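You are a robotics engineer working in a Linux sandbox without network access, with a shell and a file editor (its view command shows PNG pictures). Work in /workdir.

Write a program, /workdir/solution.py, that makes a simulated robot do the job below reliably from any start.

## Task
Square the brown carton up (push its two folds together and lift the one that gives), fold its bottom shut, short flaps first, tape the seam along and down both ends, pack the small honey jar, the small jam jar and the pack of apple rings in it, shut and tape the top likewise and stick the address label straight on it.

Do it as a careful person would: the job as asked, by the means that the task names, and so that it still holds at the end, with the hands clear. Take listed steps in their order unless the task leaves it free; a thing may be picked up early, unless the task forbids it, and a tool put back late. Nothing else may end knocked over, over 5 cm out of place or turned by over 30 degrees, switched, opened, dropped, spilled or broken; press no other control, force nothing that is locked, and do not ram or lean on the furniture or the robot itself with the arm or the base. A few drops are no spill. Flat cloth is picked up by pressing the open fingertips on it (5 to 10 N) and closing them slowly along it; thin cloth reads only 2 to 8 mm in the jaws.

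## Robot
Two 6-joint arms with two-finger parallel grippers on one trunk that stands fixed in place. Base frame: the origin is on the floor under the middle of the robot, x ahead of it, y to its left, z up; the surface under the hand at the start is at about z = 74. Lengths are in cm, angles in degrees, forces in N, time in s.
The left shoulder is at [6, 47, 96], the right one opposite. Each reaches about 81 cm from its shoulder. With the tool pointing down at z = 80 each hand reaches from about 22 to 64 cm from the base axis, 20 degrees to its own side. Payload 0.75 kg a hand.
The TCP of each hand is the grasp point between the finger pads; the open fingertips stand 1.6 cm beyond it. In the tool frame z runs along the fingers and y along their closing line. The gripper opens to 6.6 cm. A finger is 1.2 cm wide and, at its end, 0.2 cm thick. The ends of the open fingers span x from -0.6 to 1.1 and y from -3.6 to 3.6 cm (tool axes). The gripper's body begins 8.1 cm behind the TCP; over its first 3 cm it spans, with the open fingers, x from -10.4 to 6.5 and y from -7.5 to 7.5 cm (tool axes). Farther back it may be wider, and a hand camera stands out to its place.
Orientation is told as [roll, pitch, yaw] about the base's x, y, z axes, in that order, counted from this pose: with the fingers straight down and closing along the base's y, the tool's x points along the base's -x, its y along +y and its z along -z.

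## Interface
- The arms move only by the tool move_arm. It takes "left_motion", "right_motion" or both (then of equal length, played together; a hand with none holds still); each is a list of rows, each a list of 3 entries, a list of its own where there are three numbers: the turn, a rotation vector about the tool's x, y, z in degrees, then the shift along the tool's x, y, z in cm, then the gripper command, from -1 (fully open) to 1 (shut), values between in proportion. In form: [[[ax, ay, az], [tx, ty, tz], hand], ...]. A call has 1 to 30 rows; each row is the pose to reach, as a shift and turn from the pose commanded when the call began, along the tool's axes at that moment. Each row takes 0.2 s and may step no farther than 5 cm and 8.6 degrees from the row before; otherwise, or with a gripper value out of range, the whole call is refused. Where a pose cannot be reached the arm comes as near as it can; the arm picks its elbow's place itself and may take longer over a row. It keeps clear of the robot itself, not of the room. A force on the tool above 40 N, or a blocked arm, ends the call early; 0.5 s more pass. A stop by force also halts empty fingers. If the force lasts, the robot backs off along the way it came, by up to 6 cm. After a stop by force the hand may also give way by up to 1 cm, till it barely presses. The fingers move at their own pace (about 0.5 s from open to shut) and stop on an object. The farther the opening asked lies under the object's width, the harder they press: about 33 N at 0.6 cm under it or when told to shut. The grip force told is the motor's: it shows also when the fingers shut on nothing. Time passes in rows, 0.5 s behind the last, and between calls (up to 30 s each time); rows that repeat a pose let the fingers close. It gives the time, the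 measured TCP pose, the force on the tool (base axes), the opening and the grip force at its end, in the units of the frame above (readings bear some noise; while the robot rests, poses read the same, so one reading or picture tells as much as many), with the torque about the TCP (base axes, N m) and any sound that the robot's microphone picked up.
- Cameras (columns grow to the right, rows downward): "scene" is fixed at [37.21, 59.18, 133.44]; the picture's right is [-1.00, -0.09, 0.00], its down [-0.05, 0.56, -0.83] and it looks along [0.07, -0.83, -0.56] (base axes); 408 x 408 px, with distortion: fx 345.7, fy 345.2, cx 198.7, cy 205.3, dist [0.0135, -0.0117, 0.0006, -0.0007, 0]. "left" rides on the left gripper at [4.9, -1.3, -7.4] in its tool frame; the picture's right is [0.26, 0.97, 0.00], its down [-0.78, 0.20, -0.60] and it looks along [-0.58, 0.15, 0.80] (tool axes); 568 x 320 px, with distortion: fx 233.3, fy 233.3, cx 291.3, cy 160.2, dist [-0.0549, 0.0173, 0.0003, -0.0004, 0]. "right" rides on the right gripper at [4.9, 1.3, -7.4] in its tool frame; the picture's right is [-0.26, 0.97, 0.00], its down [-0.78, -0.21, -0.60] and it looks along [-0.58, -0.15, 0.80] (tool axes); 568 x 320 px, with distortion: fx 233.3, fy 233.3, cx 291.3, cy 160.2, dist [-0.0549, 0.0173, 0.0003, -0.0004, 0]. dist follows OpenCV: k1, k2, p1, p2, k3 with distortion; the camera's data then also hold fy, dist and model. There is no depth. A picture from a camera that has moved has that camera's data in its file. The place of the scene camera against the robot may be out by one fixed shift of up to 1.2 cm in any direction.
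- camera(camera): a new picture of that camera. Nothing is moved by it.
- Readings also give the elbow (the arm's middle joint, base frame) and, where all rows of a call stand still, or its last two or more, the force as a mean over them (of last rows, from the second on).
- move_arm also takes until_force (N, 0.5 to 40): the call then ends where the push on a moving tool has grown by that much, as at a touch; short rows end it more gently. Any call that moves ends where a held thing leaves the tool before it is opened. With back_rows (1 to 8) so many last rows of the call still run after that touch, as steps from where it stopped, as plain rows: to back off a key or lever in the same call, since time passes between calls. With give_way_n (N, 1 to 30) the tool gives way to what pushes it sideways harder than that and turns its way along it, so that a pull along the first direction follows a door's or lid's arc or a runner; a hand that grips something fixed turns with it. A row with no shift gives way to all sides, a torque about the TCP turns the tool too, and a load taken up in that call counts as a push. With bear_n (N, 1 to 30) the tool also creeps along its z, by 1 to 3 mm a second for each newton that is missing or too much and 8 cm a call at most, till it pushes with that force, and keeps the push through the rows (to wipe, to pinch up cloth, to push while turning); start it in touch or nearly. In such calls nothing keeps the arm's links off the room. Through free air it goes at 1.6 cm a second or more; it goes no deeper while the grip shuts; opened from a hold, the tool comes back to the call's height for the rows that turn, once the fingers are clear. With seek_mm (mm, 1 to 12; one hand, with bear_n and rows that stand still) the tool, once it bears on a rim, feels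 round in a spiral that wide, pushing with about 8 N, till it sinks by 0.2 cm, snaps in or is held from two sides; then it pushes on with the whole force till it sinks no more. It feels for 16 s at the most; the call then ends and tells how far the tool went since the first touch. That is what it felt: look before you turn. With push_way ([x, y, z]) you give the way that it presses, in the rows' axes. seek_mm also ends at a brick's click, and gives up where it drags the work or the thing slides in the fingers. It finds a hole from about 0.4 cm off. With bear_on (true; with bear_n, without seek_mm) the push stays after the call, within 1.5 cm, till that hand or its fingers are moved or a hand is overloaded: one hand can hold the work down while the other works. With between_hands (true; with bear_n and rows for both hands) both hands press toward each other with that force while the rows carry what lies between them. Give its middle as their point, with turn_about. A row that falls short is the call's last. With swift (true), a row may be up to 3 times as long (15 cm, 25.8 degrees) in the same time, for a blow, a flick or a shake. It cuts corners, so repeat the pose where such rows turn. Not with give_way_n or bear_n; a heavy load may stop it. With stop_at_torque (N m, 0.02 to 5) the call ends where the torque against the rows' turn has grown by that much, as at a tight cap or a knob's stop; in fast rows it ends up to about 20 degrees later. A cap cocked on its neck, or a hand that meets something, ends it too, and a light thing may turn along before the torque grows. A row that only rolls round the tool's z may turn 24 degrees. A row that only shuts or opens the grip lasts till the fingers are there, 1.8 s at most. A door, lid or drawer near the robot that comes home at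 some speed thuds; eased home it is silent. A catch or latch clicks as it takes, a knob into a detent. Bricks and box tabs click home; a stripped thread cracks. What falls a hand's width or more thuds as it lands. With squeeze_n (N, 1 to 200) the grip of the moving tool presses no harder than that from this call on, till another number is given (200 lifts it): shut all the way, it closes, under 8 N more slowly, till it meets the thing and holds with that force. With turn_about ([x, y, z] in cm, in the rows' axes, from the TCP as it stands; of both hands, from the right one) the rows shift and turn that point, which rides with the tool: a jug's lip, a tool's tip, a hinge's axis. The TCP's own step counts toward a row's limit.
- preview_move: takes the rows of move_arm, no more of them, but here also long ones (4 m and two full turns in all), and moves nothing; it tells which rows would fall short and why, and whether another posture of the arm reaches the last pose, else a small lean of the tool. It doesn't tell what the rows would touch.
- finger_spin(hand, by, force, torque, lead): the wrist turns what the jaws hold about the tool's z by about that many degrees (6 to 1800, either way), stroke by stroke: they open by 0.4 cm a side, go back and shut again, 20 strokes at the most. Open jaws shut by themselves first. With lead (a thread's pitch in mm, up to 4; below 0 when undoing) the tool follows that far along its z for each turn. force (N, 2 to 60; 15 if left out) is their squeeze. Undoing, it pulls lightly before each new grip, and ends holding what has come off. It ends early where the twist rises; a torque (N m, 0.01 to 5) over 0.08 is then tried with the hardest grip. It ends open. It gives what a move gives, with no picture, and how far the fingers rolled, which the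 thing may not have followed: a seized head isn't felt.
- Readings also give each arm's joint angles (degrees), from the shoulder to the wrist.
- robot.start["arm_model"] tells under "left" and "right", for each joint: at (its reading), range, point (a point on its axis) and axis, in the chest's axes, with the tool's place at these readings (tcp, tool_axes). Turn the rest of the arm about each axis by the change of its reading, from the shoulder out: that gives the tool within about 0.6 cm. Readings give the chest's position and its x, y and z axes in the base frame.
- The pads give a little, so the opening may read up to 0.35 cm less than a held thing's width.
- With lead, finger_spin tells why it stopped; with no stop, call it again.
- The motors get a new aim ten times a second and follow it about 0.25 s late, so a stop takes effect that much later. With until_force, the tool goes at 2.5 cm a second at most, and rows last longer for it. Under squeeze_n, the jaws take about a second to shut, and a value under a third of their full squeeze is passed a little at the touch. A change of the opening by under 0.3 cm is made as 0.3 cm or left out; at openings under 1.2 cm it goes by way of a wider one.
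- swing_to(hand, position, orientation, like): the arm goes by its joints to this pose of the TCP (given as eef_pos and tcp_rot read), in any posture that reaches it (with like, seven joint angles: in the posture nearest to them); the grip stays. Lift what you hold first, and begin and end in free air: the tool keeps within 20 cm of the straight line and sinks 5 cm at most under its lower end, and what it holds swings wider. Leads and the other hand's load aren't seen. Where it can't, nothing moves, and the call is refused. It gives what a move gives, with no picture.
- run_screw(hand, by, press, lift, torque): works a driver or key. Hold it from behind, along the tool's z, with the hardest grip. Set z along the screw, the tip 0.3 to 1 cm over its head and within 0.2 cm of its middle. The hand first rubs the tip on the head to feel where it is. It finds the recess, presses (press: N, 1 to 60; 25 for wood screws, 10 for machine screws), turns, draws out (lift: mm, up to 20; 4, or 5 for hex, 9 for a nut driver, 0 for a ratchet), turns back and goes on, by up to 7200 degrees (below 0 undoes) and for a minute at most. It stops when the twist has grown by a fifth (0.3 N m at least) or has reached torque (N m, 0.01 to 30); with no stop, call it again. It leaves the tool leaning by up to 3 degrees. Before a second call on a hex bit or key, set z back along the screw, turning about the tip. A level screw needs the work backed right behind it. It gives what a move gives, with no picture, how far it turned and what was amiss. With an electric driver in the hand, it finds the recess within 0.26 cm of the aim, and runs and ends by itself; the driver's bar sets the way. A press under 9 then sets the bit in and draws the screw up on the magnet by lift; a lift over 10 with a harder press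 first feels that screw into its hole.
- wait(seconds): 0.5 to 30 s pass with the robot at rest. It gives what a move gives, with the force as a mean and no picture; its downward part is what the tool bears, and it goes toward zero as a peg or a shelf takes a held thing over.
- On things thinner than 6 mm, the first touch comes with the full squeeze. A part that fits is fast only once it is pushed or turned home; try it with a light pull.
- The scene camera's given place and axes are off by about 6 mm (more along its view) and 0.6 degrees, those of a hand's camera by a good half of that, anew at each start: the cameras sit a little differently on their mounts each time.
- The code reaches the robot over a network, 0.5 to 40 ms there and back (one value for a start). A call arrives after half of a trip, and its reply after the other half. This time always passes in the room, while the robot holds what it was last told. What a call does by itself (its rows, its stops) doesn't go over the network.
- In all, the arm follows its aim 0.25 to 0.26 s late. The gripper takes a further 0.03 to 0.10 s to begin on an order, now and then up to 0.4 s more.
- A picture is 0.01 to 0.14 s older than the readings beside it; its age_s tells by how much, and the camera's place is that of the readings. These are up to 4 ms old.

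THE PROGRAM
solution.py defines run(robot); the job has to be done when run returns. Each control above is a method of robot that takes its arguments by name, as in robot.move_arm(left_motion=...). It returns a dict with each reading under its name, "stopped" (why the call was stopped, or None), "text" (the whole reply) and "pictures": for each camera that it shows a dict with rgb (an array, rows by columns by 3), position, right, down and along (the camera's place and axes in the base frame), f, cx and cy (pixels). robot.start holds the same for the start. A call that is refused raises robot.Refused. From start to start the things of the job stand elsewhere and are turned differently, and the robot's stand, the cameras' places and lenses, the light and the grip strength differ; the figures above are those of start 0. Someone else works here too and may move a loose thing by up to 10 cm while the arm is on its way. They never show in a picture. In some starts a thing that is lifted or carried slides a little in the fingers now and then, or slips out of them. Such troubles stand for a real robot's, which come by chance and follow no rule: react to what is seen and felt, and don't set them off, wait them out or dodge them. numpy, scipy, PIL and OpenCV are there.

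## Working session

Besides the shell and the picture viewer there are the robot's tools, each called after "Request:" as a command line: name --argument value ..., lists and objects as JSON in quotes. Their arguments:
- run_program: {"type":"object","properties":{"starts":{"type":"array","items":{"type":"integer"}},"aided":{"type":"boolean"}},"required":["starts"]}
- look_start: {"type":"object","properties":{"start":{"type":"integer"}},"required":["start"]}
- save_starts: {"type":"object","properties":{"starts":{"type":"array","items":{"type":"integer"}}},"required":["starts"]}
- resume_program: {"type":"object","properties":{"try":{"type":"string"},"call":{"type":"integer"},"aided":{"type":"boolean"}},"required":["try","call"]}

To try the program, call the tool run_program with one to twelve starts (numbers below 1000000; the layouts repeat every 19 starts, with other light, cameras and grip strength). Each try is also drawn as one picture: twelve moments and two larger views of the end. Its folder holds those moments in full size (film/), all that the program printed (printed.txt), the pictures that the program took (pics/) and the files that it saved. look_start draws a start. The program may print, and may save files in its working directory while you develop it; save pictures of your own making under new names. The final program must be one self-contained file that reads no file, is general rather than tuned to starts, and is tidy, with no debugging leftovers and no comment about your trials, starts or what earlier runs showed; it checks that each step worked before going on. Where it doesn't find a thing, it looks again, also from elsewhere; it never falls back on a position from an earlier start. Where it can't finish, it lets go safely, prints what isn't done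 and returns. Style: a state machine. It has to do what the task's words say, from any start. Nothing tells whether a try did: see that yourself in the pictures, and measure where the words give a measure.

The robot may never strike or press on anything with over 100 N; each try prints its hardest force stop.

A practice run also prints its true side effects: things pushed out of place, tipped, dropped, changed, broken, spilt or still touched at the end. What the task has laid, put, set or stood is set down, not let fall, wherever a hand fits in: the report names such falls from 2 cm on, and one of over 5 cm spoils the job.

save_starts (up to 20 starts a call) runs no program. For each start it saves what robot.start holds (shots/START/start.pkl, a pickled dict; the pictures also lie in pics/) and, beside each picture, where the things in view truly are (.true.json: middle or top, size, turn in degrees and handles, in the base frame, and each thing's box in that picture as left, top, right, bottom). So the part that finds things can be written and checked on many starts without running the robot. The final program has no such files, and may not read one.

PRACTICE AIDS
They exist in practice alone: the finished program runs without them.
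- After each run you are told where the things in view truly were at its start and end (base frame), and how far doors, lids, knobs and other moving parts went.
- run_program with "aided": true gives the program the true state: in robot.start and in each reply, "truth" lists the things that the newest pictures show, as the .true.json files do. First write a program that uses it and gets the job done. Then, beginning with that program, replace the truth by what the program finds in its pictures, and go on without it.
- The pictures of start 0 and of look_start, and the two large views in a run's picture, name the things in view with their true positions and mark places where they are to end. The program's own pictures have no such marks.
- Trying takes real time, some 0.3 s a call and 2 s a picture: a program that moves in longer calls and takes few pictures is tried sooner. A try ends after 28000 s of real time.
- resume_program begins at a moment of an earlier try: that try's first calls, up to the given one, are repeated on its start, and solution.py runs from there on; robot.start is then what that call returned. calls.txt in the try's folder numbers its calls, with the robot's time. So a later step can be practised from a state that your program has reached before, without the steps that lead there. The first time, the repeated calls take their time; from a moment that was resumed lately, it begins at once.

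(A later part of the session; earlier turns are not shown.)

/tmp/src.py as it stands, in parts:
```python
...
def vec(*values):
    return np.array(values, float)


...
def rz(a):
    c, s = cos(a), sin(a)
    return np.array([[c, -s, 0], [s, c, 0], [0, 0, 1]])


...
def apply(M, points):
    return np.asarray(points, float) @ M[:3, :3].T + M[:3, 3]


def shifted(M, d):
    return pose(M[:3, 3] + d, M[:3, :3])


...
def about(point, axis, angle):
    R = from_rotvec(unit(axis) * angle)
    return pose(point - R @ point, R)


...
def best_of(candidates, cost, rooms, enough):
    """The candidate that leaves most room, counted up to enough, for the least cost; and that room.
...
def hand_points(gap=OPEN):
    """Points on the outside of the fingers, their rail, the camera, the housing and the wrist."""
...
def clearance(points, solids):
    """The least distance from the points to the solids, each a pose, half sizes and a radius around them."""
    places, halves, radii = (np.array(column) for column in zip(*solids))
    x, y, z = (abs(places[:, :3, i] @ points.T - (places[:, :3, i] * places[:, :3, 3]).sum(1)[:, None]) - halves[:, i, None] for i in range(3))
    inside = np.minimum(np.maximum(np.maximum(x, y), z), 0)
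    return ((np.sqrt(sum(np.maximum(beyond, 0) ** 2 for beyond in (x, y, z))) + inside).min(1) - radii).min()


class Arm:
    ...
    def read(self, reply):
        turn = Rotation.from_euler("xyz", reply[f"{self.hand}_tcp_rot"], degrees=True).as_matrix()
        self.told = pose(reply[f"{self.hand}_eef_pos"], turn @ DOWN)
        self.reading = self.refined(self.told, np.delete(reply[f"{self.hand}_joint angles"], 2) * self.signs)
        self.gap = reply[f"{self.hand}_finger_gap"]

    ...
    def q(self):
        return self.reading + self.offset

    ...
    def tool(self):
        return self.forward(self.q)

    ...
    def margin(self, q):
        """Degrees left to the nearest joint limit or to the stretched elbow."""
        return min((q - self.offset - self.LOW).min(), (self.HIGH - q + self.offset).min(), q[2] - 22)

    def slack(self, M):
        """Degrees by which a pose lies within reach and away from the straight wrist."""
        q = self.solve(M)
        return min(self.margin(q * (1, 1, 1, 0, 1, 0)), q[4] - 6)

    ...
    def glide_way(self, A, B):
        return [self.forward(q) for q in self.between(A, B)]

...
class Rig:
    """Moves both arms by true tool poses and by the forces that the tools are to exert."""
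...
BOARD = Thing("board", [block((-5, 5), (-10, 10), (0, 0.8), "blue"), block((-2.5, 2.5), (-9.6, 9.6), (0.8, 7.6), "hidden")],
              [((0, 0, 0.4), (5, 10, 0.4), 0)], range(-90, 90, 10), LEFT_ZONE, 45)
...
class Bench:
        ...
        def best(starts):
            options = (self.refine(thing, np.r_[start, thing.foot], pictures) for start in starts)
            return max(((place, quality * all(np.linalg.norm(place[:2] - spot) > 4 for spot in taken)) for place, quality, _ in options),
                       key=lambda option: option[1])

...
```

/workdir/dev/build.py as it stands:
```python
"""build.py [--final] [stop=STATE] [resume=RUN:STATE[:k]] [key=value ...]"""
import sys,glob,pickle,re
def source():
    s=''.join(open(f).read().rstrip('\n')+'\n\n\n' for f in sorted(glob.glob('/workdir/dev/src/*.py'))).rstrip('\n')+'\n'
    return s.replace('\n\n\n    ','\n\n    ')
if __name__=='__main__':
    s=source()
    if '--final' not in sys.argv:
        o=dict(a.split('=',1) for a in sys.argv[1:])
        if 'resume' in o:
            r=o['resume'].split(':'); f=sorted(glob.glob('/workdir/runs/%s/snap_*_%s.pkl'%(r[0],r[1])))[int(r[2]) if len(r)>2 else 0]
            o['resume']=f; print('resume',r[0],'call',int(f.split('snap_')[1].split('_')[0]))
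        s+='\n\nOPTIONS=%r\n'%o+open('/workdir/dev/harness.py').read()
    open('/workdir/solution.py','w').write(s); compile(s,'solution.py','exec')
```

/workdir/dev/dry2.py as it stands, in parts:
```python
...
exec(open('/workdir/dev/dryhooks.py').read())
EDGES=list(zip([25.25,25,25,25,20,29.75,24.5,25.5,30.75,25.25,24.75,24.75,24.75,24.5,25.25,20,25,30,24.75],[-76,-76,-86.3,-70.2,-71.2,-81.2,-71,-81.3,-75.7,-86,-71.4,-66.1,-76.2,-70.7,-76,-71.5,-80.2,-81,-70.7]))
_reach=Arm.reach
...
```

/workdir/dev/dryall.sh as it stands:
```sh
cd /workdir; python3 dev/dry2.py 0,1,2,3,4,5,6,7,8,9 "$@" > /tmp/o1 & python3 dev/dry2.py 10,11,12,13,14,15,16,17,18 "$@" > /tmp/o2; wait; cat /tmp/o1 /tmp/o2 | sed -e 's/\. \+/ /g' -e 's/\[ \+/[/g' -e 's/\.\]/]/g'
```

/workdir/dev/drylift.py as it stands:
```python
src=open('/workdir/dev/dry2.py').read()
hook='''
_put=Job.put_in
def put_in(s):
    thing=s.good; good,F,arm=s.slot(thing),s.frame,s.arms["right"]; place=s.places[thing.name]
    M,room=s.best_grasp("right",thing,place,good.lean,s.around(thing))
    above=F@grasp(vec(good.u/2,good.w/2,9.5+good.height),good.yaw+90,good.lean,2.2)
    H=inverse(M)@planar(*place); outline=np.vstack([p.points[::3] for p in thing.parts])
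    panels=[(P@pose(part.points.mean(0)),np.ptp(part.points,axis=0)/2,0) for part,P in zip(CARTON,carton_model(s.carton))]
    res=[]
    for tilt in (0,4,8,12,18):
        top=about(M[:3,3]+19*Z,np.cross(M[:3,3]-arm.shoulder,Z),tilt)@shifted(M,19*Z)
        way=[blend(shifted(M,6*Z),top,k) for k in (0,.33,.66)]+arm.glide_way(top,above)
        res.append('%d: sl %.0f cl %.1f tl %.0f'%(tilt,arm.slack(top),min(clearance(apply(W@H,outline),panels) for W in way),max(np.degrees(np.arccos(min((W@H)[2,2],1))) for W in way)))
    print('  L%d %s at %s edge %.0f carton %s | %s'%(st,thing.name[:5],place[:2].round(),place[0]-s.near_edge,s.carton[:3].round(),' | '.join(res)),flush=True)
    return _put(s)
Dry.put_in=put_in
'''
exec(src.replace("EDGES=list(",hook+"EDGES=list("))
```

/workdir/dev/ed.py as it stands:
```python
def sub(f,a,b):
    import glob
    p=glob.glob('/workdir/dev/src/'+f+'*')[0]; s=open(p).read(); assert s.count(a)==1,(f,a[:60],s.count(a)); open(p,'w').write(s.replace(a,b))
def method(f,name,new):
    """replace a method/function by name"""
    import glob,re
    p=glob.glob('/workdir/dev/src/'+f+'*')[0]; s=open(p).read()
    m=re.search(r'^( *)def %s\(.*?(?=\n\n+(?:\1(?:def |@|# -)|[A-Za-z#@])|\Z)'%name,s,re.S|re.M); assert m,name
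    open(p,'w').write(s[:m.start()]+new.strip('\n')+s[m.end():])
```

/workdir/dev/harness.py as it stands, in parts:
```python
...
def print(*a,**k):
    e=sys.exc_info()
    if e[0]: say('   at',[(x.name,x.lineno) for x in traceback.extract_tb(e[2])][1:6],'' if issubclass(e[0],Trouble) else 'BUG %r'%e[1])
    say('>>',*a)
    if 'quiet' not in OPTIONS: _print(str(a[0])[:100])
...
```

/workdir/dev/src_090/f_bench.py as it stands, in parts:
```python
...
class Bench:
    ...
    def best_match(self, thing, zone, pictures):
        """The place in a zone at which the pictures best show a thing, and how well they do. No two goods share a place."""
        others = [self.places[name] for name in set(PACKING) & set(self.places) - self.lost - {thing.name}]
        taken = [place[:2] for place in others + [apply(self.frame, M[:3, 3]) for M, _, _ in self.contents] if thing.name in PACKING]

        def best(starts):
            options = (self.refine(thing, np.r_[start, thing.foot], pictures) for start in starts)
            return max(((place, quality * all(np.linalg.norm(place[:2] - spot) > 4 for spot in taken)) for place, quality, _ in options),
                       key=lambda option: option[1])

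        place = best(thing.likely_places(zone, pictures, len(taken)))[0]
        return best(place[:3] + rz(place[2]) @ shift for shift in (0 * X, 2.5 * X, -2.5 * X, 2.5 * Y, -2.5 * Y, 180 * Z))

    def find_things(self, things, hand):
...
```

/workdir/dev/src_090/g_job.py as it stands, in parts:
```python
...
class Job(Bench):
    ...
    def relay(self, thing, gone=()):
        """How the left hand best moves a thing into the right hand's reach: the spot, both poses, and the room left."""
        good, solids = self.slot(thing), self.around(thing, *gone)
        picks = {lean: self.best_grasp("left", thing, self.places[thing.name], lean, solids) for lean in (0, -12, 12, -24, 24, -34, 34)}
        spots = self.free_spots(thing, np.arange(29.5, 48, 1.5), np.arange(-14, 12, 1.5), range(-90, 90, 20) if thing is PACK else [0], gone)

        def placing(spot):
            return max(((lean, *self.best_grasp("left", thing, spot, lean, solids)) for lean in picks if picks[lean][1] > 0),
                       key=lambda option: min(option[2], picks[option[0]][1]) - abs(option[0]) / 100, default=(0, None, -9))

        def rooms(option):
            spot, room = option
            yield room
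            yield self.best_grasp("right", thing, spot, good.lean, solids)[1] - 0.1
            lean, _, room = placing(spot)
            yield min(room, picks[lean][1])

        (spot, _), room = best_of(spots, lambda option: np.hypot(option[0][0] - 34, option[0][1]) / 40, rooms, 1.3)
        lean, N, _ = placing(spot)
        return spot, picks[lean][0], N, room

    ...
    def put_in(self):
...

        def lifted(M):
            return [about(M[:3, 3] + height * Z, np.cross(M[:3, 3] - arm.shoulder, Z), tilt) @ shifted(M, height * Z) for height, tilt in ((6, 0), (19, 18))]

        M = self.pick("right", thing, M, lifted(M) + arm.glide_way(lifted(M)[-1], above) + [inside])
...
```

```bash
cd /workdir && python3 - <<'E'
exec(open('/workdir/dev/ed.py').read())
sub('g','''        def lifted(M):
            return [about(M[:3, 3] + height * Z, np.cross(M[:3, 3] - arm.shoulder, Z), tilt) @ shifted(M, height * Z) for height, tilt in ((6, 0), (19, 18))]
''','''        def raised(M):
            """The pose M, leaning no more than the arm's reach requires."""
            leans = [about(M[:3, 3], np.cross(M[:3, 3] - arm.shoulder, Z), tilt) @ M for tilt in range(19)]
            return next((N for N in leans if arm.slack(N) > 12), leans[-1])

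        def lifted(M):
            return [shifted(M, 6 * Z)] + [raised(shifted(M, height * Z)) for height in (11, 15, 19)]
''')
sub('g','''        (spot, _), room = best_of(spots, lambda option: np.hypot(option[0][0] - 34, option[0][1]) / 40, rooms, 1.3)
''','''        handiest = vec(max(34, self.near_edge + 10), 0)
        (spot, _), room = best_of(spots, lambda option: np.linalg.norm(option[0][:2] - handiest) / 40, rooms, 1.3)
''')
sub('f','''        return best(place[:3] + rz(place[2]) @ shift for shift in (0 * X, 2.5 * X, -2.5 * X, 2.5 * Y, -2.5 * Y, 180 * Z))
''','''        shifts = [0 * X, 2.5 * X, -2.5 * X, 2.5 * Y, -2.5 * Y, 180 * Z] + [along * Y for along in (-6, -4, -1.3, 1.3, 4, 6) if thing is BOARD]
        return best(place[:3] + rz(place[2]) @ shift for shift in shifts)
''')
E
python3 - <<'E'
import re
s=open('/workdir/dev/drylift.py').read()
a=s.index("    res=[]"); b=s.index("    print('  L")
s=s[:a]+'''    def raised(M):
        leans=[about(M[:3,3],np.cross(M[:3,3]-arm.shoulder,Z),tilt)@M for tilt in range(19)]
        return next((N for N in leans if arm.slack(N)>12),leans[-1])
    ups=[shifted(M,6*Z)]+[raised(shifted(M,h*Z)) for h in (11,15,19)]
    way=ups+arm.glide_way(ups[-1],above); tl=lambda W:np.degrees(np.arccos(min((W@H)[2,2],1)))
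    res=['room %.1f tilts %s max %.0f slack %s cl %.1f hand %.1f'%(room,[round(tl(W)) for W in ups],max(map(tl,way)),[round(arm.slack(W)) for W in ups],min(clearance(apply(W@H,outline),panels) for W in way),min(clearance(apply(W,hand_points(4.7)),panels) for W in way))]
'''+s[b:]
open('/workdir/dev/drylift.py','w').write(s)
E
(python3 dev/drylift.py 0,1,2,3,4,5,6,7,8,9 > /tmp/o1 & python3 dev/drylift.py 10,11,12,13,14,15,16,17,18 > /tmp/o2; wait; cat /tmp/o1 /tmp/o2 | sed -e 's/\. \+/ /g' -e 's/\[ \+/[/g' -e 's/\.\]/]/g' | cut -c1-420)
```

```text
  L0 honey at [36 1] edge 10 carton [39 -17 -50] | room 1.4 tilts [0, 0, 1, 5] max 5 slack [20, 21, 14, 13] cl 2.4 hand 2.2
  L0 jam j at [36 1] edge 10 carton [39 -17 -50] | room 1.4 tilts [0, 4, 7, 11] max 11 slack [12, 14, 13, 12] cl 1.9 hand 4.4
  L0 pack  at [30 -0] edge 4 carton [39 -17 -50] | room 1.5 tilts [0, 0, 0, 0] max 0 slack [31, 34, 35, 28] cl 2.4 hand 3.4
0 align [51 -18 -72] 1.9 [20, 4] | fold_far_long [hands 1.8@1850] | press_shut w12.9 | turn_over [39 -17 -130] | turn_round [39 -17 -50] | hand_over h[36 1 51] | hand_over j[36 1 51] | hand_over p[30 -0 90] | fold_far_long [hands 2.0@1850] | press_shut w12.9 | stick_label [hands 2.1@2501] n=383
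  L1 honey at [35 4] edge 10 carton [39 -17 -50] | room 1.5 tilts [0, 1, 4, 9] max 9 slack [17, 14, 13, 15] cl 2.8 hand 4.1
  L1 jam j at [36 4] edge 10 carton [39 -17 -50] | room 1.5 tilts [0, 2, 6, 10] max 10 slack [15, 13, 15, 14] cl 2.1 hand 4.8
  L1 pack  at [36 4] edge 10 carton [39 -17 -50] | room 1.4 tilts [0, 6, 9, 13] max 13 slack [6, 15, 13, 12] cl 2.6 hand 4.6
1 align [42 -20 -48] 1.6 [15, 8] | fold_far_long [hands 1.8@1850] | press_shut w12.9 | turn_over [41 -18 -130] | turn_round [39 -17 -50] | hand_over j[36 4 -138] | hand_over p[36 4 -170] | fold_far_long [hands 2.0@1850] | press_shut w12.9 | stick_label [hands 2.1@2501] n=366
  L2 jam j at [40 4] edge 15 carton [39 -17 -50] | room 1.5 tilts [0, 4, 7, 11] max 11 slack [12, 14, 13, 13] cl 1.8 hand 3.9
  L2 honey at [40 2] edge 15 carton [39 -17 -50] | room 1.2 tilts [0, 5, 8, 12] max 12 slack [9, 15, 13, 13] cl 2.8 hand 2.3
  L2 pack  at [32 5] edge 7 carton [39 -17 -50] | room 1.5 tilts [0, 3, 7, 11] max 11 slack [14, 13, 14, 13] cl 2.7 hand 6.1
2 align [44 -24 -48] 1.8 [25, 4] | fold_far_long [hands 1.8@1850] | press_shut w23.2 | turn_over [37 -26 -120] | turn_round [39 -17 -50] | hand_over h[40 2 171] | put_in PERCH-left[29 22 124] | fold_far_long [hands 2.0@1850] | press_shut w23.2 | stick_label [hands 2.1@2501] n=356
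  L3 honey at [36 1] edge 10 carton [39 -17 -50] | room 1.4 tilts [0, 0, 1, 5] max 5 slack [20, 21, 14, 13] cl 2.4 hand 2.2
  L3 jam j at [36 1] edge 10 carton [39 -17 -50] | room 1.4 tilts [0, 4, 7, 11] max 11 slack [12, 14, 13, 12] cl 2.0 hand 4.4
  L3 pack  at [36 2] edge 10 carton [39 -17 -50] | room 1.5 tilts [0, 1, 5, 9] max 9 slack [16, 13, 14, 14] cl 2.3 hand 2.8
3 align [50 -12 -66] 1.3 [15, 12] | fold_far_long [hands 1.8@1850] | press_shut w7.1 | turn_over [39 -17 -125] | turn_round [39 -17 -50] | hand_over h[36 1 101] | hand_over j[36 1 101] | hand_over p[36 2 150] | fold_far_long [hands 2.0@1850] | press_shut w7.1 | stick_label [hands 2.1@2501] n=380
  L4 honey at [34 1] edge 14 carton [38 -17 -50] | room 1.5 tilts [0, 0, 0, 3] max 3 slack [22, 24, 17, 14] cl 2.6 hand 2.5
  L4 jam j at [34 1] edge 14 carton [38 -17 -50] | room 1.5 tilts [0, 0, 0, 0] max 4 slack [25, 27, 25, 15] cl 2.0 hand 2.5
  L4 pack  at [34 2] edge 14 carton [38 -17 -50] | room 1.5 tilts [0, 0, 3, 7] max 7 slack [19, 16, 15, 14] cl 2.1 hand 3.1
4 clear_gun [roomr -1.1@1699] | align [42 -20 -48] 1.6 [20, 8] | stand_up [39 -16 -50] 2.0 | fold_far_long [hands 1.8@1850] | press_shut w9.1 | turn_over [36 -22 -135] | turn_round [38 -17 -50] | hand_over h[34 1 31] | hand_over j[34 1 46] | hand_over p[34 2 -30] | fold_far_long [hands 2.0@1850] | press_shut w8.1 | stick_label [hands 2.0@2501] n=391
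  L5 honey at [38 2] edge 9 carton [39 -17 -50] | room 1.5 tilts [0, 1, 5, 9] max 9 slack [16, 12, 14, 14] cl 2.4 hand 1.9
  L5 jam j at [37 1] edge 7 carton [39 -17 -50] | room 1.4 tilts [0, 0, 3, 7] max 7 slack [18, 16, 15, 14] cl 1.8 hand 2.1
  L5 pack  at [37 2] edge 7 carton [39 -17 -50] | room 1.5 tilts [0, 3, 7, 11] max 11 slack [13, 12, 14, 13] cl 1.8 hand 2.2
5 align [44 -24 -48] 1.8 [25, 4] | fold_far_long [hands 1.8@1850] | press_shut w18.3 | turn_over [40 -18 -125] | turn_round [39 -17 -50] | hand_over h[38 2 121] | hand_over j[37 1 -74] | hand_over p[37 2 50] | fold_far_long [hands 2.0@1850] | press_shut w18.3 | stick_label [hands 2.1@2501] n=383
  L6 honey at [36 1] edge 11 carton [39 -17 -50] | room 1.4 tilts [0, 0, 1, 5] max 5 slack [20, 21, 14, 13] cl 2.4 hand 2.2
  L6 jam j at [34 1] edge 10 carton [39 -17 -50] | room 1.5 tilts [0, 2, 5, 10] max 10 slack [15, 15, 13, 15] cl 2.1 hand 4.8
  L6 pack  at [32 2] edge 8 carton [39 -17 -50] | room 1.5 tilts [0, 0, 1, 5] max 5 slack [21, 21, 15, 14] cl 2.5 hand 3.7
6 align [50 -14 -72] 1.8 [15, 8] | fold_far_long [hands 1.8@1850] | press_shut w7.9 | turn_over [39 -19 -125] | turn_round [39 -17 -50] | hand_over h[36 1 172] | hand_over j[34 1 157] | hand_over p[32 2 -10] | fold_far_long [hands 2.0@1850] | press_shut w7.9 | stick_label [hands 2.1@2501] n=380
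  L7 honey at [36 -0] edge 10 carton [37 -20 -46] | room 1.4 tilts [0, 0, 0, 0] max 0 slack [27, 30, 29, 20] cl 2.7 hand 1.9
  L7 jam j at [36 -0] edge 10 carton [37 -20 -46] | room 1.5 tilts [0, 2, 6, 10] max 10 slack [14, 12, 13, 12] cl 2.2 hand 4.7
  L7 pack  at [37 -0] edge 12 carton [37 -20 -46] | room 1.5 tilts [0, 0, 0, 4] max 4 slack [22, 23, 14, 13] cl 2.6 hand 2.4
7 align [42 -23 -48] 1.8 [20, 4] | fold_far_long [hands 1.8@1850] | press_shut w18.2 | turn_over [40 -19 -125] | turn_round [39 -17 -50] | turn_round [37 -20 -46] | hand_over h[36 -0 -104] | hand_over j[36 -0 -104] | hand_over p[37 -0 30] | fold_far_long [hands 2.0@1850] | press_shut w16.6 | stick_label [hands 1.3@2501] n=389
  L8 honey at [40 -0] edge 9 carton [38 -20 -46] | room 1.5 tilts [0, 0, 1, 5] max 5 slack [21, 21, 15, 14] cl 2.8 hand 3.0
  L8 jam j at [40 -0] edge 9 carton [38 -20 -46] | room 1.5 tilts [0, 3, 7, 11] max 11 slack [13, 13, 15, 14] cl 2.1 hand 3.4
  L8 pack  at [40 -0] edge 9 carton [38 -20 -46] | room 1.5 tilts [0, 1, 5, 9] max 9 slack [16, 13, 15, 14] cl 2.5 hand 3.0
8 clear_gun [roomr -1.1@1699] | align [45 -20 -90] 1.2 [20, 4] | fold_far_long [hands 1.8@1850] | press_shut w13.0 | return_gun [easr -5.5@2026] | turn_over [39 -21 -125] | turn_round [39 -17 -50] | turn_round [38 -20 -46] | hand_over h[40 -0 -110] | hand_over j[40 -0 -125] | hand_over p[40 -0 110] | fold_far_long [hands 2.0@1850] | press_shut w11.1 | stick_label [hands 1.3@2501] n=398
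  L9 jam j at [39 4] edge 14 carton [39 -17 -50] | room 1.4 tilts [0, 3, 7, 11] max 11 slack [13, 12, 14, 14] cl 1.8 hand 4.1
  L9 honey at [40 2] edge 15 carton [39 -17 -50] | room 1.2 tilts [0, 5, 8, 12] max 12 slack [9, 15, 13, 13] cl 2.8 hand 2.3
  L9 pack  at [32 4] edge 6 carton [39 -17 -50] | room 1.5 tilts [0, 0, 3, 8] max 8 slack [19, 15, 13, 15] cl 2.8 hand 5.4
9 align [42 -26 -48] 1.4 [25, 4] | fold_far_long [hands 1.8@1850] | press_shut w22.9 | turn_over [42 -25 -110] | turn_round [39 -17 -50] | hand_over h[40 2 -12] | put_in PERCH-left[29 22 124] | fold_far_long [hands 2.0@1850] | press_shut w22.9 | stick_label [hands 2.1@2501] n=357
  L10 honey at [36 1] edge 11 carton [39 -17 -50] | room 1.4 tilts [0, 0, 1, 5] max 5 slack [20, 21, 14, 13] cl 2.4 hand 2.2
  L10 jam j at [34 1] edge 9 carton [39 -17 -50] | room 1.5 tilts [0, 2, 5, 10] max 10 slack [15, 15, 13, 15] cl 2.1 hand 4.8
  L10 pack  at [32 2] edge 8 carton [39 -17 -50] | room 1.5 tilts [0, 0, 1, 5] max 5 slack [21, 21, 15, 14] cl 2.4 hand 3.7
10 clear_gun [easr -10.8@1700, roomr -1.1@1697] | align [51 -17 -72] 1.9 [20, 4] | fold_far_long [hands 1.8@1850] | press_shut w8.3 | turn_over [39 -17 -140] | turn_round [39 -17 -50] | hand_over h[36 1 67] | hand_over j[34 1 157] | hand_over p[32 2 150] | fold_far_long [hands 2.0@1850] | press_shut w8.3 | stick_label [hands 2.1@2501] n=389
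  L11 honey at [34 2] edge 9 carton [38 -16 -46] | room 1.5 tilts [0, 0, 2, 7] max 7 slack [19, 16, 12, 14] cl 2.4 hand 2.5
  L11 jam j at [34 2] edge 9 carton [38 -16 -46] | room 1.5 tilts [0, 0, 3, 7] max 7 slack [18, 16, 15, 14] cl 1.8 hand 3.4
  L11 pack  at [32 2] edge 8 carton [38 -16 -46] | room 1.4 tilts [0, 0, 1, 5] max 5 slack [21, 21, 15, 14] cl 2.2 hand 2.1
11 clear_gun [roomr -1.2@1699] | align [46 -11 -90] 1.8 [20, 8] | stand_up [39 -16 -46] 2.0 | fold_far_long [hands 1.8@1850] | press_shut w5.4 | turn_over [38 -16 -125] | turn_round [38 -16 -46] | hand_over h[34 2 -119] | hand_over j[34 2 -119] | hand_over p[32 2 70] | fold_far_long [hands 2.0@1850] | press_shut w5.4 | stick_label [hands 1.7@2501] n=395
  L12 honey at [36 1] edge 11 carton [39 -17 -50] | room 1.4 tilts [0, 0, 1, 5] max 5 slack [20, 21, 14, 13] cl 2.4 hand 2.2
  L12 jam j at [34 1] edge 9 carton [39 -17 -50] | room 1.5 tilts [0, 2, 5, 10] max 10 slack [15, 15, 13, 15] cl 2.1 hand 4.8
  L12 pack  at [34 2] edge 9 carton [39 -17 -50] | room 1.5 tilts [0, 0, 3, 7] max 7 slack [19, 16, 15, 14] cl 2.3 hand 3.6
12 align [44 -23 -48] 1.7 [20, 4] | fold_far_long [hands 1.8@1850] | press_shut w13.1 | turn_over [38 -17 -125] | turn_round [39 -17 -50] | hand_over h[36 1 76] | hand_over j[34 1 91] | hand_over p[34 2 -70] | fold_far_long [hands 2.0@1850] | press_shut w13.1 | stick_label [hands 2.1@2501] n=379
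  L13 honey at [36 1] edge 11 carton [39 -17 -50] | room 1.4 tilts [0, 0, 1, 5] max 5 slack [20, 21, 14, 13] cl 2.5 hand 2.2
  L13 jam j at [34 1] edge 10 carton [39 -17 -50] | room 1.5 tilts [0, 2, 5, 10] max 10 slack [15, 15, 13, 15] cl 2.0 hand 4.8
  L13 pack  at [34 2] edge 10 carton [39 -17 -50] | room 1.5 tilts [0, 0, 3, 7] max 7 slack [19, 16, 15, 14] cl 2.3 hand 3.6
13 clear_gun [roomr -1.2@1697] | align [50 -18 -72] 1.9 [20, 4] | fold_far_long [hands 1.8@1850] | press_shut w7.6 | turn_over [39 -17 -125] | turn_round [39 -17 -50] | hand_over h[36 1 60] | hand_over j[34 1 75] | hand_over p[34 2 110] | fold_far_long [hands 2.0@1850] | press_shut w7.6 | stick_label [hands 2.1@2501] n=387
  L14 honey at [36 1] edge 10 carton [39 -17 -50] | room 1.4 tilts [0, 0, 1, 5] max 5 slack [20, 21, 14, 13] cl 2.4 hand 2.2
  L14 jam j at [36 1] edge 10 carton [39 -17 -50] | room 1.4 tilts [0, 4, 7, 11] max 11 slack [12, 14, 13, 12] cl 1.9 hand 4.4
  L14 pack  at [36 2] edge 10 carton [39 -17 -50] | room 1.5 tilts [0, 1, 5, 9] max 9 slack [16, 13, 14, 14] cl 2.3 hand 2.8
14 align [42 -18 -48] 1.4 [20, 4] | fold_far_long [hands 1.8@1850] | press_shut w12.9 | turn_over [39 -18 -125] | turn_round [39 -17 -50] | hand_over h[36 1 -103] | hand_over j[36 1 -118] | hand_over p[36 2 -30] | fold_far_long [hands 2.0@1850] | press_shut w12.9 | stick_label [hands 2.1@2501] n=378
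  L15 honey at [32 1] edge 12 carton [39 -17 -50] | room 1.5 tilts [0, 0, 0, 0] max 1 slack [25, 28, 24, 14] cl 2.6 hand 3.2
  L15 jam j at [34 1] edge 14 carton [39 -17 -50] | room 1.5 tilts [0, 2, 5, 10] max 10 slack [15, 15, 13, 15] cl 2.0 hand 4.8
  L15 pack  at [34 2] edge 14 carton [39 -17 -50] | room 1.5 tilts [0, 0, 3, 7] max 7 slack [19, 16, 15, 14] cl 2.3 hand 3.6
15 align [44 -14 -48] 1.1 [20, 0] | fold_far_long [hands 1.8@1850] | press_shut w8.4 | turn_over [36 -18 -125] | turn_round [39 -17 -50] | hand_over h[32 1 -34] | hand_over j[34 1 71] | hand_over p[34 2 110] | fold_far_long [hands 2.0@1850] | press_shut w8.4 | stick_label [hands 2.1@2501] n=380
  L16 honey at [43 -0] edge 18 carton [37 -20 -46] | room 1.5 tilts [0, 2, 5, 9] max 9 slack [15, 14, 13, 13] cl 2.8 hand 4.0
  L16 jam j at [35 6] edge 10 carton [37 -20 -46] | room 1.5 tilts [0, 0, 0, 4] max 10 slack [22, 23, 15, 14] cl 2.1 hand 5.5
  L16 pack  at [36 1] edge 10 carton [37 -20 -46] | room 1.5 tilts [0, 0, 2, 6] max 6 slack [21, 19, 14, 12] cl 2.9 hand 4.4
16 clear_gun [roomr -1.2@1697] | align [42 -28 -48] 0.9 [25, 4] | stand_up [38 -20 -46] 2.0 | fold_far_long [hands 1.9@1850] | press_shut w15.5 | turn_over [41 -22 -135] | turn_round [37 -20 -46] | hand_over h[43 -0 -101] | put_in [easr -4.1@72] | hand_over p[36 1 -90] | fold_far_long [hands 2.0@1850] | press_shut w15.5 | stick_label [hands 1.3@2501] n=379
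  L17 honey at [36 1] edge 6 carton [39 -17 -50] | room 1.4 tilts [0, 0, 1, 5] max 5 slack [20, 21, 14, 13] cl 2.4 hand 2.2
  L17 jam j at [42 4] edge 12 carton [39 -17 -50] | room 1.5 tilts [0, 3, 6, 10] max 11 slack [14, 15, 14, 13] cl 1.7 hand 3.0
  L17 pack  at [36 4] edge 6 carton [39 -17 -50] | room 1.4 tilts [0, 5, 8, 12] max 12 slack [7, 14, 13, 12] cl 2.1 hand 3.7
17 align [44 -24 -48] 1.8 [25, 4] | fold_far_long [hands 1.8@1850] | press_shut w18.1 | turn_over [37 -18 -125] | turn_round [39 -17 -50] | hand_over h[36 1 -144] | hand_over j[42 4 -174] | hand_over p[36 4 -90] | fold_far_long [hands 2.0@1850] | press_shut w18.1 | stick_label [hands 2.1@2501] n=382
  L18 honey at [36 1] edge 11 carton [39 -17 -50] | room 1.4 tilts [0, 0, 1, 5] max 5 slack [20, 21, 14, 13] cl 2.4 hand 2.2
  L18 jam j at [34 1] edge 9 carton [39 -17 -50] | room 1.5 tilts [0, 2, 5, 10] max 10 slack [15, 15, 13, 15] cl 2.0 hand 4.8
  L18 pack  at [34 2] edge 9 carton [39 -17 -50] | room 1.5 tilts [0, 0, 3, 7] max 7 slack [19, 16, 15, 14] cl 2.3 hand 3.6
18 align [51 -12 -72] 1.4 [20, 8] | fold_far_long [hands 1.8@1850] | press_shut w7.6 | turn_over [39 -17 -125] | turn_round [39 -17 -50] | hand_over h[36 1 -104] | hand_over j[34 1 -104] | hand_over p[34 2 110] | fold_far_long [hands 2.0@1850] | press_shut w7.6 | stick_label [hands 2.1@2501] n=379
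```

```bash
cd /workdir && python3 - <<'E'
exec(open('/workdir/dev/ed.py').read())
sub('g','max(34, self.near_edge + 10)','max(34, self.near_edge + 9)')
E
(bash dev/dryall.sh scene=089_start438 | cut -c1-330 | grep -v '^$' | sed -e 's/| fold_far_long \[[^]]*\]//g' -e 's/| stick_label \[[^]]*\]//g'); python3 dev/uboard.py 089_start432 090_start451 090_start446 089_start439
```

```text
0 align [51 -18 -72] 1.9 [20, 4]  | press_shut w12.9 | turn_over [39 -17 -130] | turn_round [39 -17 -50] | hand_over h[36 1 51] | hand_over j[34 1 21] | hand_over p[30 -0 90]  | press_shut w12.9  n=384
1 align [42 -20 -48] 1.6 [15, 8]  | press_shut w12.9 | turn_over [41 -18 -130] | turn_round [39 -17 -50] | put_in PERCH-left[43 21 108] | hand_over j[34 4 -138] | hand_over p[34 4 -170]  | press_shut w12.9  n=375
2 align [44 -24 -48] 1.8 [25, 4]  | press_shut w23.2 | turn_over [37 -26 -120] | turn_round [39 -17 -50] | put_in PERCH-left[43 21 108] | hand_over h[40 2 171]  | press_shut w23.2  n=363
3 align [50 -12 -66] 1.3 [15, 12]  | press_shut w7.1 | turn_over [39 -17 -125] | turn_round [39 -17 -50] | hand_over h[32 1 11] | hand_over j[34 1 116] | hand_over p[34 2 -70]  | press_shut w7.1  n=386
4 clear_gun [roomr -1.1@1699] | align [42 -20 -48] 1.6 [20, 8] | stand_up [39 -16 -50] 2.0  | press_shut w9.1 | turn_over [36 -22 -135] | turn_round [38 -17 -50] | hand_over h[34 1 31] | hand_over j[34 1 46] | hand_over p[34 2 -30]  | press_shut w8.1 | stick_label [
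5 align [44 -24 -48] 1.8 [25, 4]  | press_shut w18.3 | turn_over [40 -18 -125] | turn_round [39 -17 -50] | hand_over h[38 2 121] | put_in PERCH-left[43 21 108] | hand_over j[37 1 -74] | hand_over p[37 2 50]  | press_shut w18.3  n=389
6 align [50 -14 -72] 1.8 [15, 8]  | press_shut w7.9 | turn_over [39 -19 -125] | turn_round [39 -17 -50] | hand_over h[36 1 172] | hand_over j[34 1 157] | hand_over p[32 2 -10]  | press_shut w7.9  n=384
7 align [42 -23 -48] 1.8 [20, 4]  | press_shut w18.2 | turn_over [40 -19 -125] | turn_round [39 -17 -50] | turn_round [37 -20 -46] | hand_over h[34 -0 76] | hand_over j[34 -0 76] | put_in PERCH-left[43 21 108] | hand_over p[32 -0 -30]  | press_shut w16.6 | stick_lab
8 clear_gun [roomr -1.1@1699] | align [45 -20 -90] 1.2 [20, 4]  | press_shut w13.0 | return_gun [easr -5.5@2026] | turn_over [39 -21 -125] | turn_round [39 -17 -50] | turn_round [38 -20 -46] | hand_over h[40 -0 -110] | hand_over j[40 -0 -125] | hand_over p[40 -0 110] | put_in PERCH-left[43 21 108]
9 align [42 -26 -48] 1.4 [25, 4]  | press_shut w22.9 | turn_over [42 -25 -110] | turn_round [39 -17 -50] | put_in PERCH-left[43 21 108] | hand_over h[40 2 -12]  | press_shut w22.9  n=363
10 clear_gun [easr -10.8@1700, roomr -1.1@1697] | align [51 -17 -72] 1.9 [20, 4]  | press_shut w8.3 | turn_over [39 -17 -140] | turn_round [39 -17 -50] | hand_over h[36 1 67] | hand_over j[34 1 157] | hand_over p[32 2 150]  | press_shut w8.3 | stick_label [hands 1.6
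11 clear_gun [roomr -1.2@1699] | align [46 -11 -90] 1.8 [20, 8] | stand_up [39 -16 -46] 2.0  | press_shut w5.4 | turn_over [38 -16 -125] | turn_round [38 -16 -46] | hand_over h[34 2 -119] | hand_over j[34 2 -119] | hand_over p[32 2 70] | put_in PERCH-left[43 21 108] | fold_far_long [hands 2.0@1850
12 align [44 -23 -48] 1.7 [20, 4]  | press_shut w13.1 | turn_over [38 -17 -125] | turn_round [39 -17 -50] | hand_over h[32 1 -14] | hand_over j[34 1 91] | hand_over p[34 2 -70]  | press_shut w13.1  n=386
13 clear_gun [roomr -1.2@1697] | align [50 -18 -72] 1.9 [20, 4]  | press_shut w7.6 | turn_over [39 -17 -125] | turn_round [39 -17 -50] | hand_over h[32 1 -30] | hand_over j[34 1 75] | hand_over p[34 2 110]  | press_shut w7.6  n=392
14 align [42 -18 -48] 1.4 [20, 4]  | press_shut w12.9 | turn_over [39 -18 -125] | turn_round [39 -17 -50] | hand_over h[36 1 -103] | hand_over j[34 1 -103] | hand_over p[34 2 -30]  | press_shut w12.9  n=388
15 align [44 -14 -48] 1.1 [20, 0]  | press_shut w8.4 | turn_over [36 -18 -125] | turn_round [39 -17 -50] | hand_over h[32 1 -34] | hand_over j[34 1 71] | hand_over p[34 2 110]  | press_shut w8.4  n=388
16 clear_gun [roomr -1.2@1697] | align [42 -28 -48] 0.9 [25, 4] | stand_up [38 -20 -46] 2.0  | press_shut w15.5 | turn_over [41 -22 -135] | turn_round [37 -20 -46] | hand_over h[43 -0 -101] | put_in [easr -4.1@2453] | hand_over p[34 1 -90] | put_in PERCH-left[43 21 108] | fold_far_long [hands 2.0@
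17 align [44 -24 -48] 1.8 [25, 4]  | press_shut w18.1 | turn_over [37 -18 -125] | turn_round [39 -17 -50] | hand_over h[36 1 -144] | hand_over j[36 1 -129] | hand_over p[36 4 -90] | put_in PERCH-left[43 21 108]  | press_shut w18.1  n=38
18 align [51 -12 -72] 1.4 [20, 8]  | press_shut w7.6 | turn_over [39 -17 -125] | turn_round [39 -17 -50] | hand_over h[32 1 166] | hand_over j[34 1 -104] | hand_over p[34 2 110]  | press_shut w7.6  n=389
089_start432 L14 board err [-0.2  0.3] yaw -0 q 142 | from goods: mean err [-0.2  0.3] -> [-0.2  0.3] yaw -0 q 142
090_start451 L14 board err [-0.2  0.4] yaw -0 q 125 | from goods: mean err [-0.1  0.4] -> [-0.2  0.3] yaw -0 q 125
090_start446 L9 board err [0.2 0.1] yaw 0 q 60 | from goods: mean err [0.3 0.1] -> [0.2 0.1] yaw 0 q 60
089_start439 L2 board err [-0.6 -0. ] yaw -1 q 73 | from goods: mean err [-0.4 -0.2] -> [-0.6 -0. ] yaw -0 q 73
```

```bash
cd /workdir && sed -n 2447,2460p /tmp/src.py; sed -n 146,162p dev/src/b_robot.py; cat > /tmp/d16.py <<'E'
import sys; sys.argv=['x','16']
src=open('/workdir/dev/dry2.py').read()
hook='''
_go=Rig.go
def go(s,hand,*a,**k):
    _go(s,hand,*a,**k)
    if f.state=='put_in' and hand=='right': print(job.good.name,sys._getframe(1).f_lineno,s.arms[hand].q.round(),s.arms[hand].tool[:3,3].round(),round(s.arms[hand].margin(s.arms[hand].q)))
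Rig.go=go
'''
exec(src.replace("EDGES=list(",hook+"EDGES=list("))
E
python3 /tmp/d16.py | grep jam
```

```text
            return next((N for N in leans if arm.slack(N) > 12), leans[-1])

        def lifted(M):
            return [shifted(M, 6 * Z)] + [raised(shifted(M, height * Z)) for height in (11, 15, 19)]

        M = self.pick("right", thing, M, lifted(M) + arm.glide_way(lifted(M)[-1], above) + [inside])
        self.rig.go("right", lifted(M), 1.5 * Z)
        self.check_grip("right")
        self.rig.glide("right", above)
        self.confirm_carton()
        self.rig.go("right", [blend(shifted(above, -12 * Z), shifted(inside, 6 * Z), 0.7), shifted(inside, 2 * Z)], step=1.5)
        self.rig.go("right", shifted(inside, -0.3 * Z), 0, step=0.5)
        self.check_grip("right")
        self.note_packed(thing, packed_foot(good._replace(tilt=0)))
        low, high = np.maximum(self.LOW + self.offset, vec(-999, -999, 22, -999, -999, -999)) + 1, self.HIGH + self.offset - 1
        best = least_squares(miss, np.clip(q, low + 0.01, high - 0.01), bounds=(low, high), xtol=1e-4)
        if np.linalg.norm(best.fun) > 1.3:
            raise Trouble(f"the {self.hand} hand does not reach {M[:3, 3].round()}")
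        return best.x

    def posture(self, way):
        """The joint angles at the start of a way from which all of it is best followed."""
        first = self.solve(way[0])
        poses = [blend(A, B, s) for A, B in zip(way, way[1:]) for s in np.linspace(0, 1, int(distance(A, B)[1] / 25) + 3)[1:]]
        options = []
        for start in (first, self.flipped(first)):
            joints = list(itertools.accumulate(poses, lambda q, M: self.solve(M, q), initial=start))
            least = min(self.margin(np.r_[0, 0, 90, q[3:]]) for q in joints)
            options.append((100 * min(least, 5) + 10 * min(least, 30) - abs(start - self.q).sum(), start))
        return self.reach(way[0], max(options, key=lambda option: option[0])[1])

jam jar 2240 [  62.   47.   58.   -3.   63. -174.] [34.  5. 85.] 1
jam jar 2242 [  62.   53.   56.   -3.   59. -174.] [35.  6. 80.] 1
jam jar 1253 [  62.   51.   57.   -3.   60. -174.] [35.  6. 82.] 1
jam jar 2453 [  62.   42.   37.   -3.   84. -174.] [ 35.   5. 101.] 1
jam jar 406 [44. 17. 80. -1. 95. -7.] [ 35. -19. 100.] 31
jam jar 2457 [ 41.  30.  96.   9.  69. -16.] [ 34. -19.  82.] 40
jam jar 2458 [ 41.  32.  97.   9.  66. -17.] [ 34. -19.  80.] 38
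jam jar 1268 [ 41.  30.  96.   8.  67. -16.] [ 35. -19.  82.] 40
jam jar 2462 [ 38.  27.  74.   7.  94. -15.] [ 38. -18.  95.] 32
jam jar 1235 [-13.  13.  95.  50. 102.  14.] [ 42. -40. 104.] 24
```

```bash
cd /workdir && python3 dev/build.py --final && cp solution.py dev/final_091.py && cp -r dev/src dev/src_091 && python3 -c "import ast;ast.parse(open('solution.py').read())" && diff dev/final_090.py solution.py
```

```text
1387c1387,1388
<         return best(place[:3] + rz(place[2]) @ shift for shift in (0 * X, 2.5 * X, -2.5 * X, 2.5 * Y, -2.5 * Y, 180 * Z))
---
>         shifts = [0 * X, 2.5 * X, -2.5 * X, 2.5 * Y, -2.5 * Y, 180 * Z] + [along * Y for along in (-6, -4, -1.3, 1.3, 4, 6) if thing is BOARD]
>         return best(place[:3] + rz(place[2]) @ shift for shift in shifts)
2275c2276,2277
<         (spot, _), room = best_of(spots, lambda option: np.hypot(option[0][0] - 34, option[0][1]) / 40, rooms, 1.3)
---
>         handiest = vec(max(34, self.near_edge + 9), 0)
>         (spot, _), room = best_of(spots, lambda option: np.linalg.norm(option[0][:2] - handiest) / 40, rooms, 1.3)
2441a2444,2448
>         def raised(M):
>             """The pose M, leaning no more than the arm's reach requires."""
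>             leans = [about(M[:3, 3], np.cross(M[:3, 3] - arm.shoulder, Z), tilt) @ M for tilt in range(19)]
>             return next((N for N in leans if arm.slack(N) > 12), leans[-1])
> 
2443c2450
<             return [about(M[:3, 3] + height * Z, np.cross(M[:3, 3] - arm.shoulder, Z), tilt) @ shifted(M, height * Z) for height, tilt in ((6, 0), (19, 18))]
---
>             return [shifted(M, 6 * Z)] + [raised(shifted(M, height * Z)) for height in (11, 15, 19)]
```

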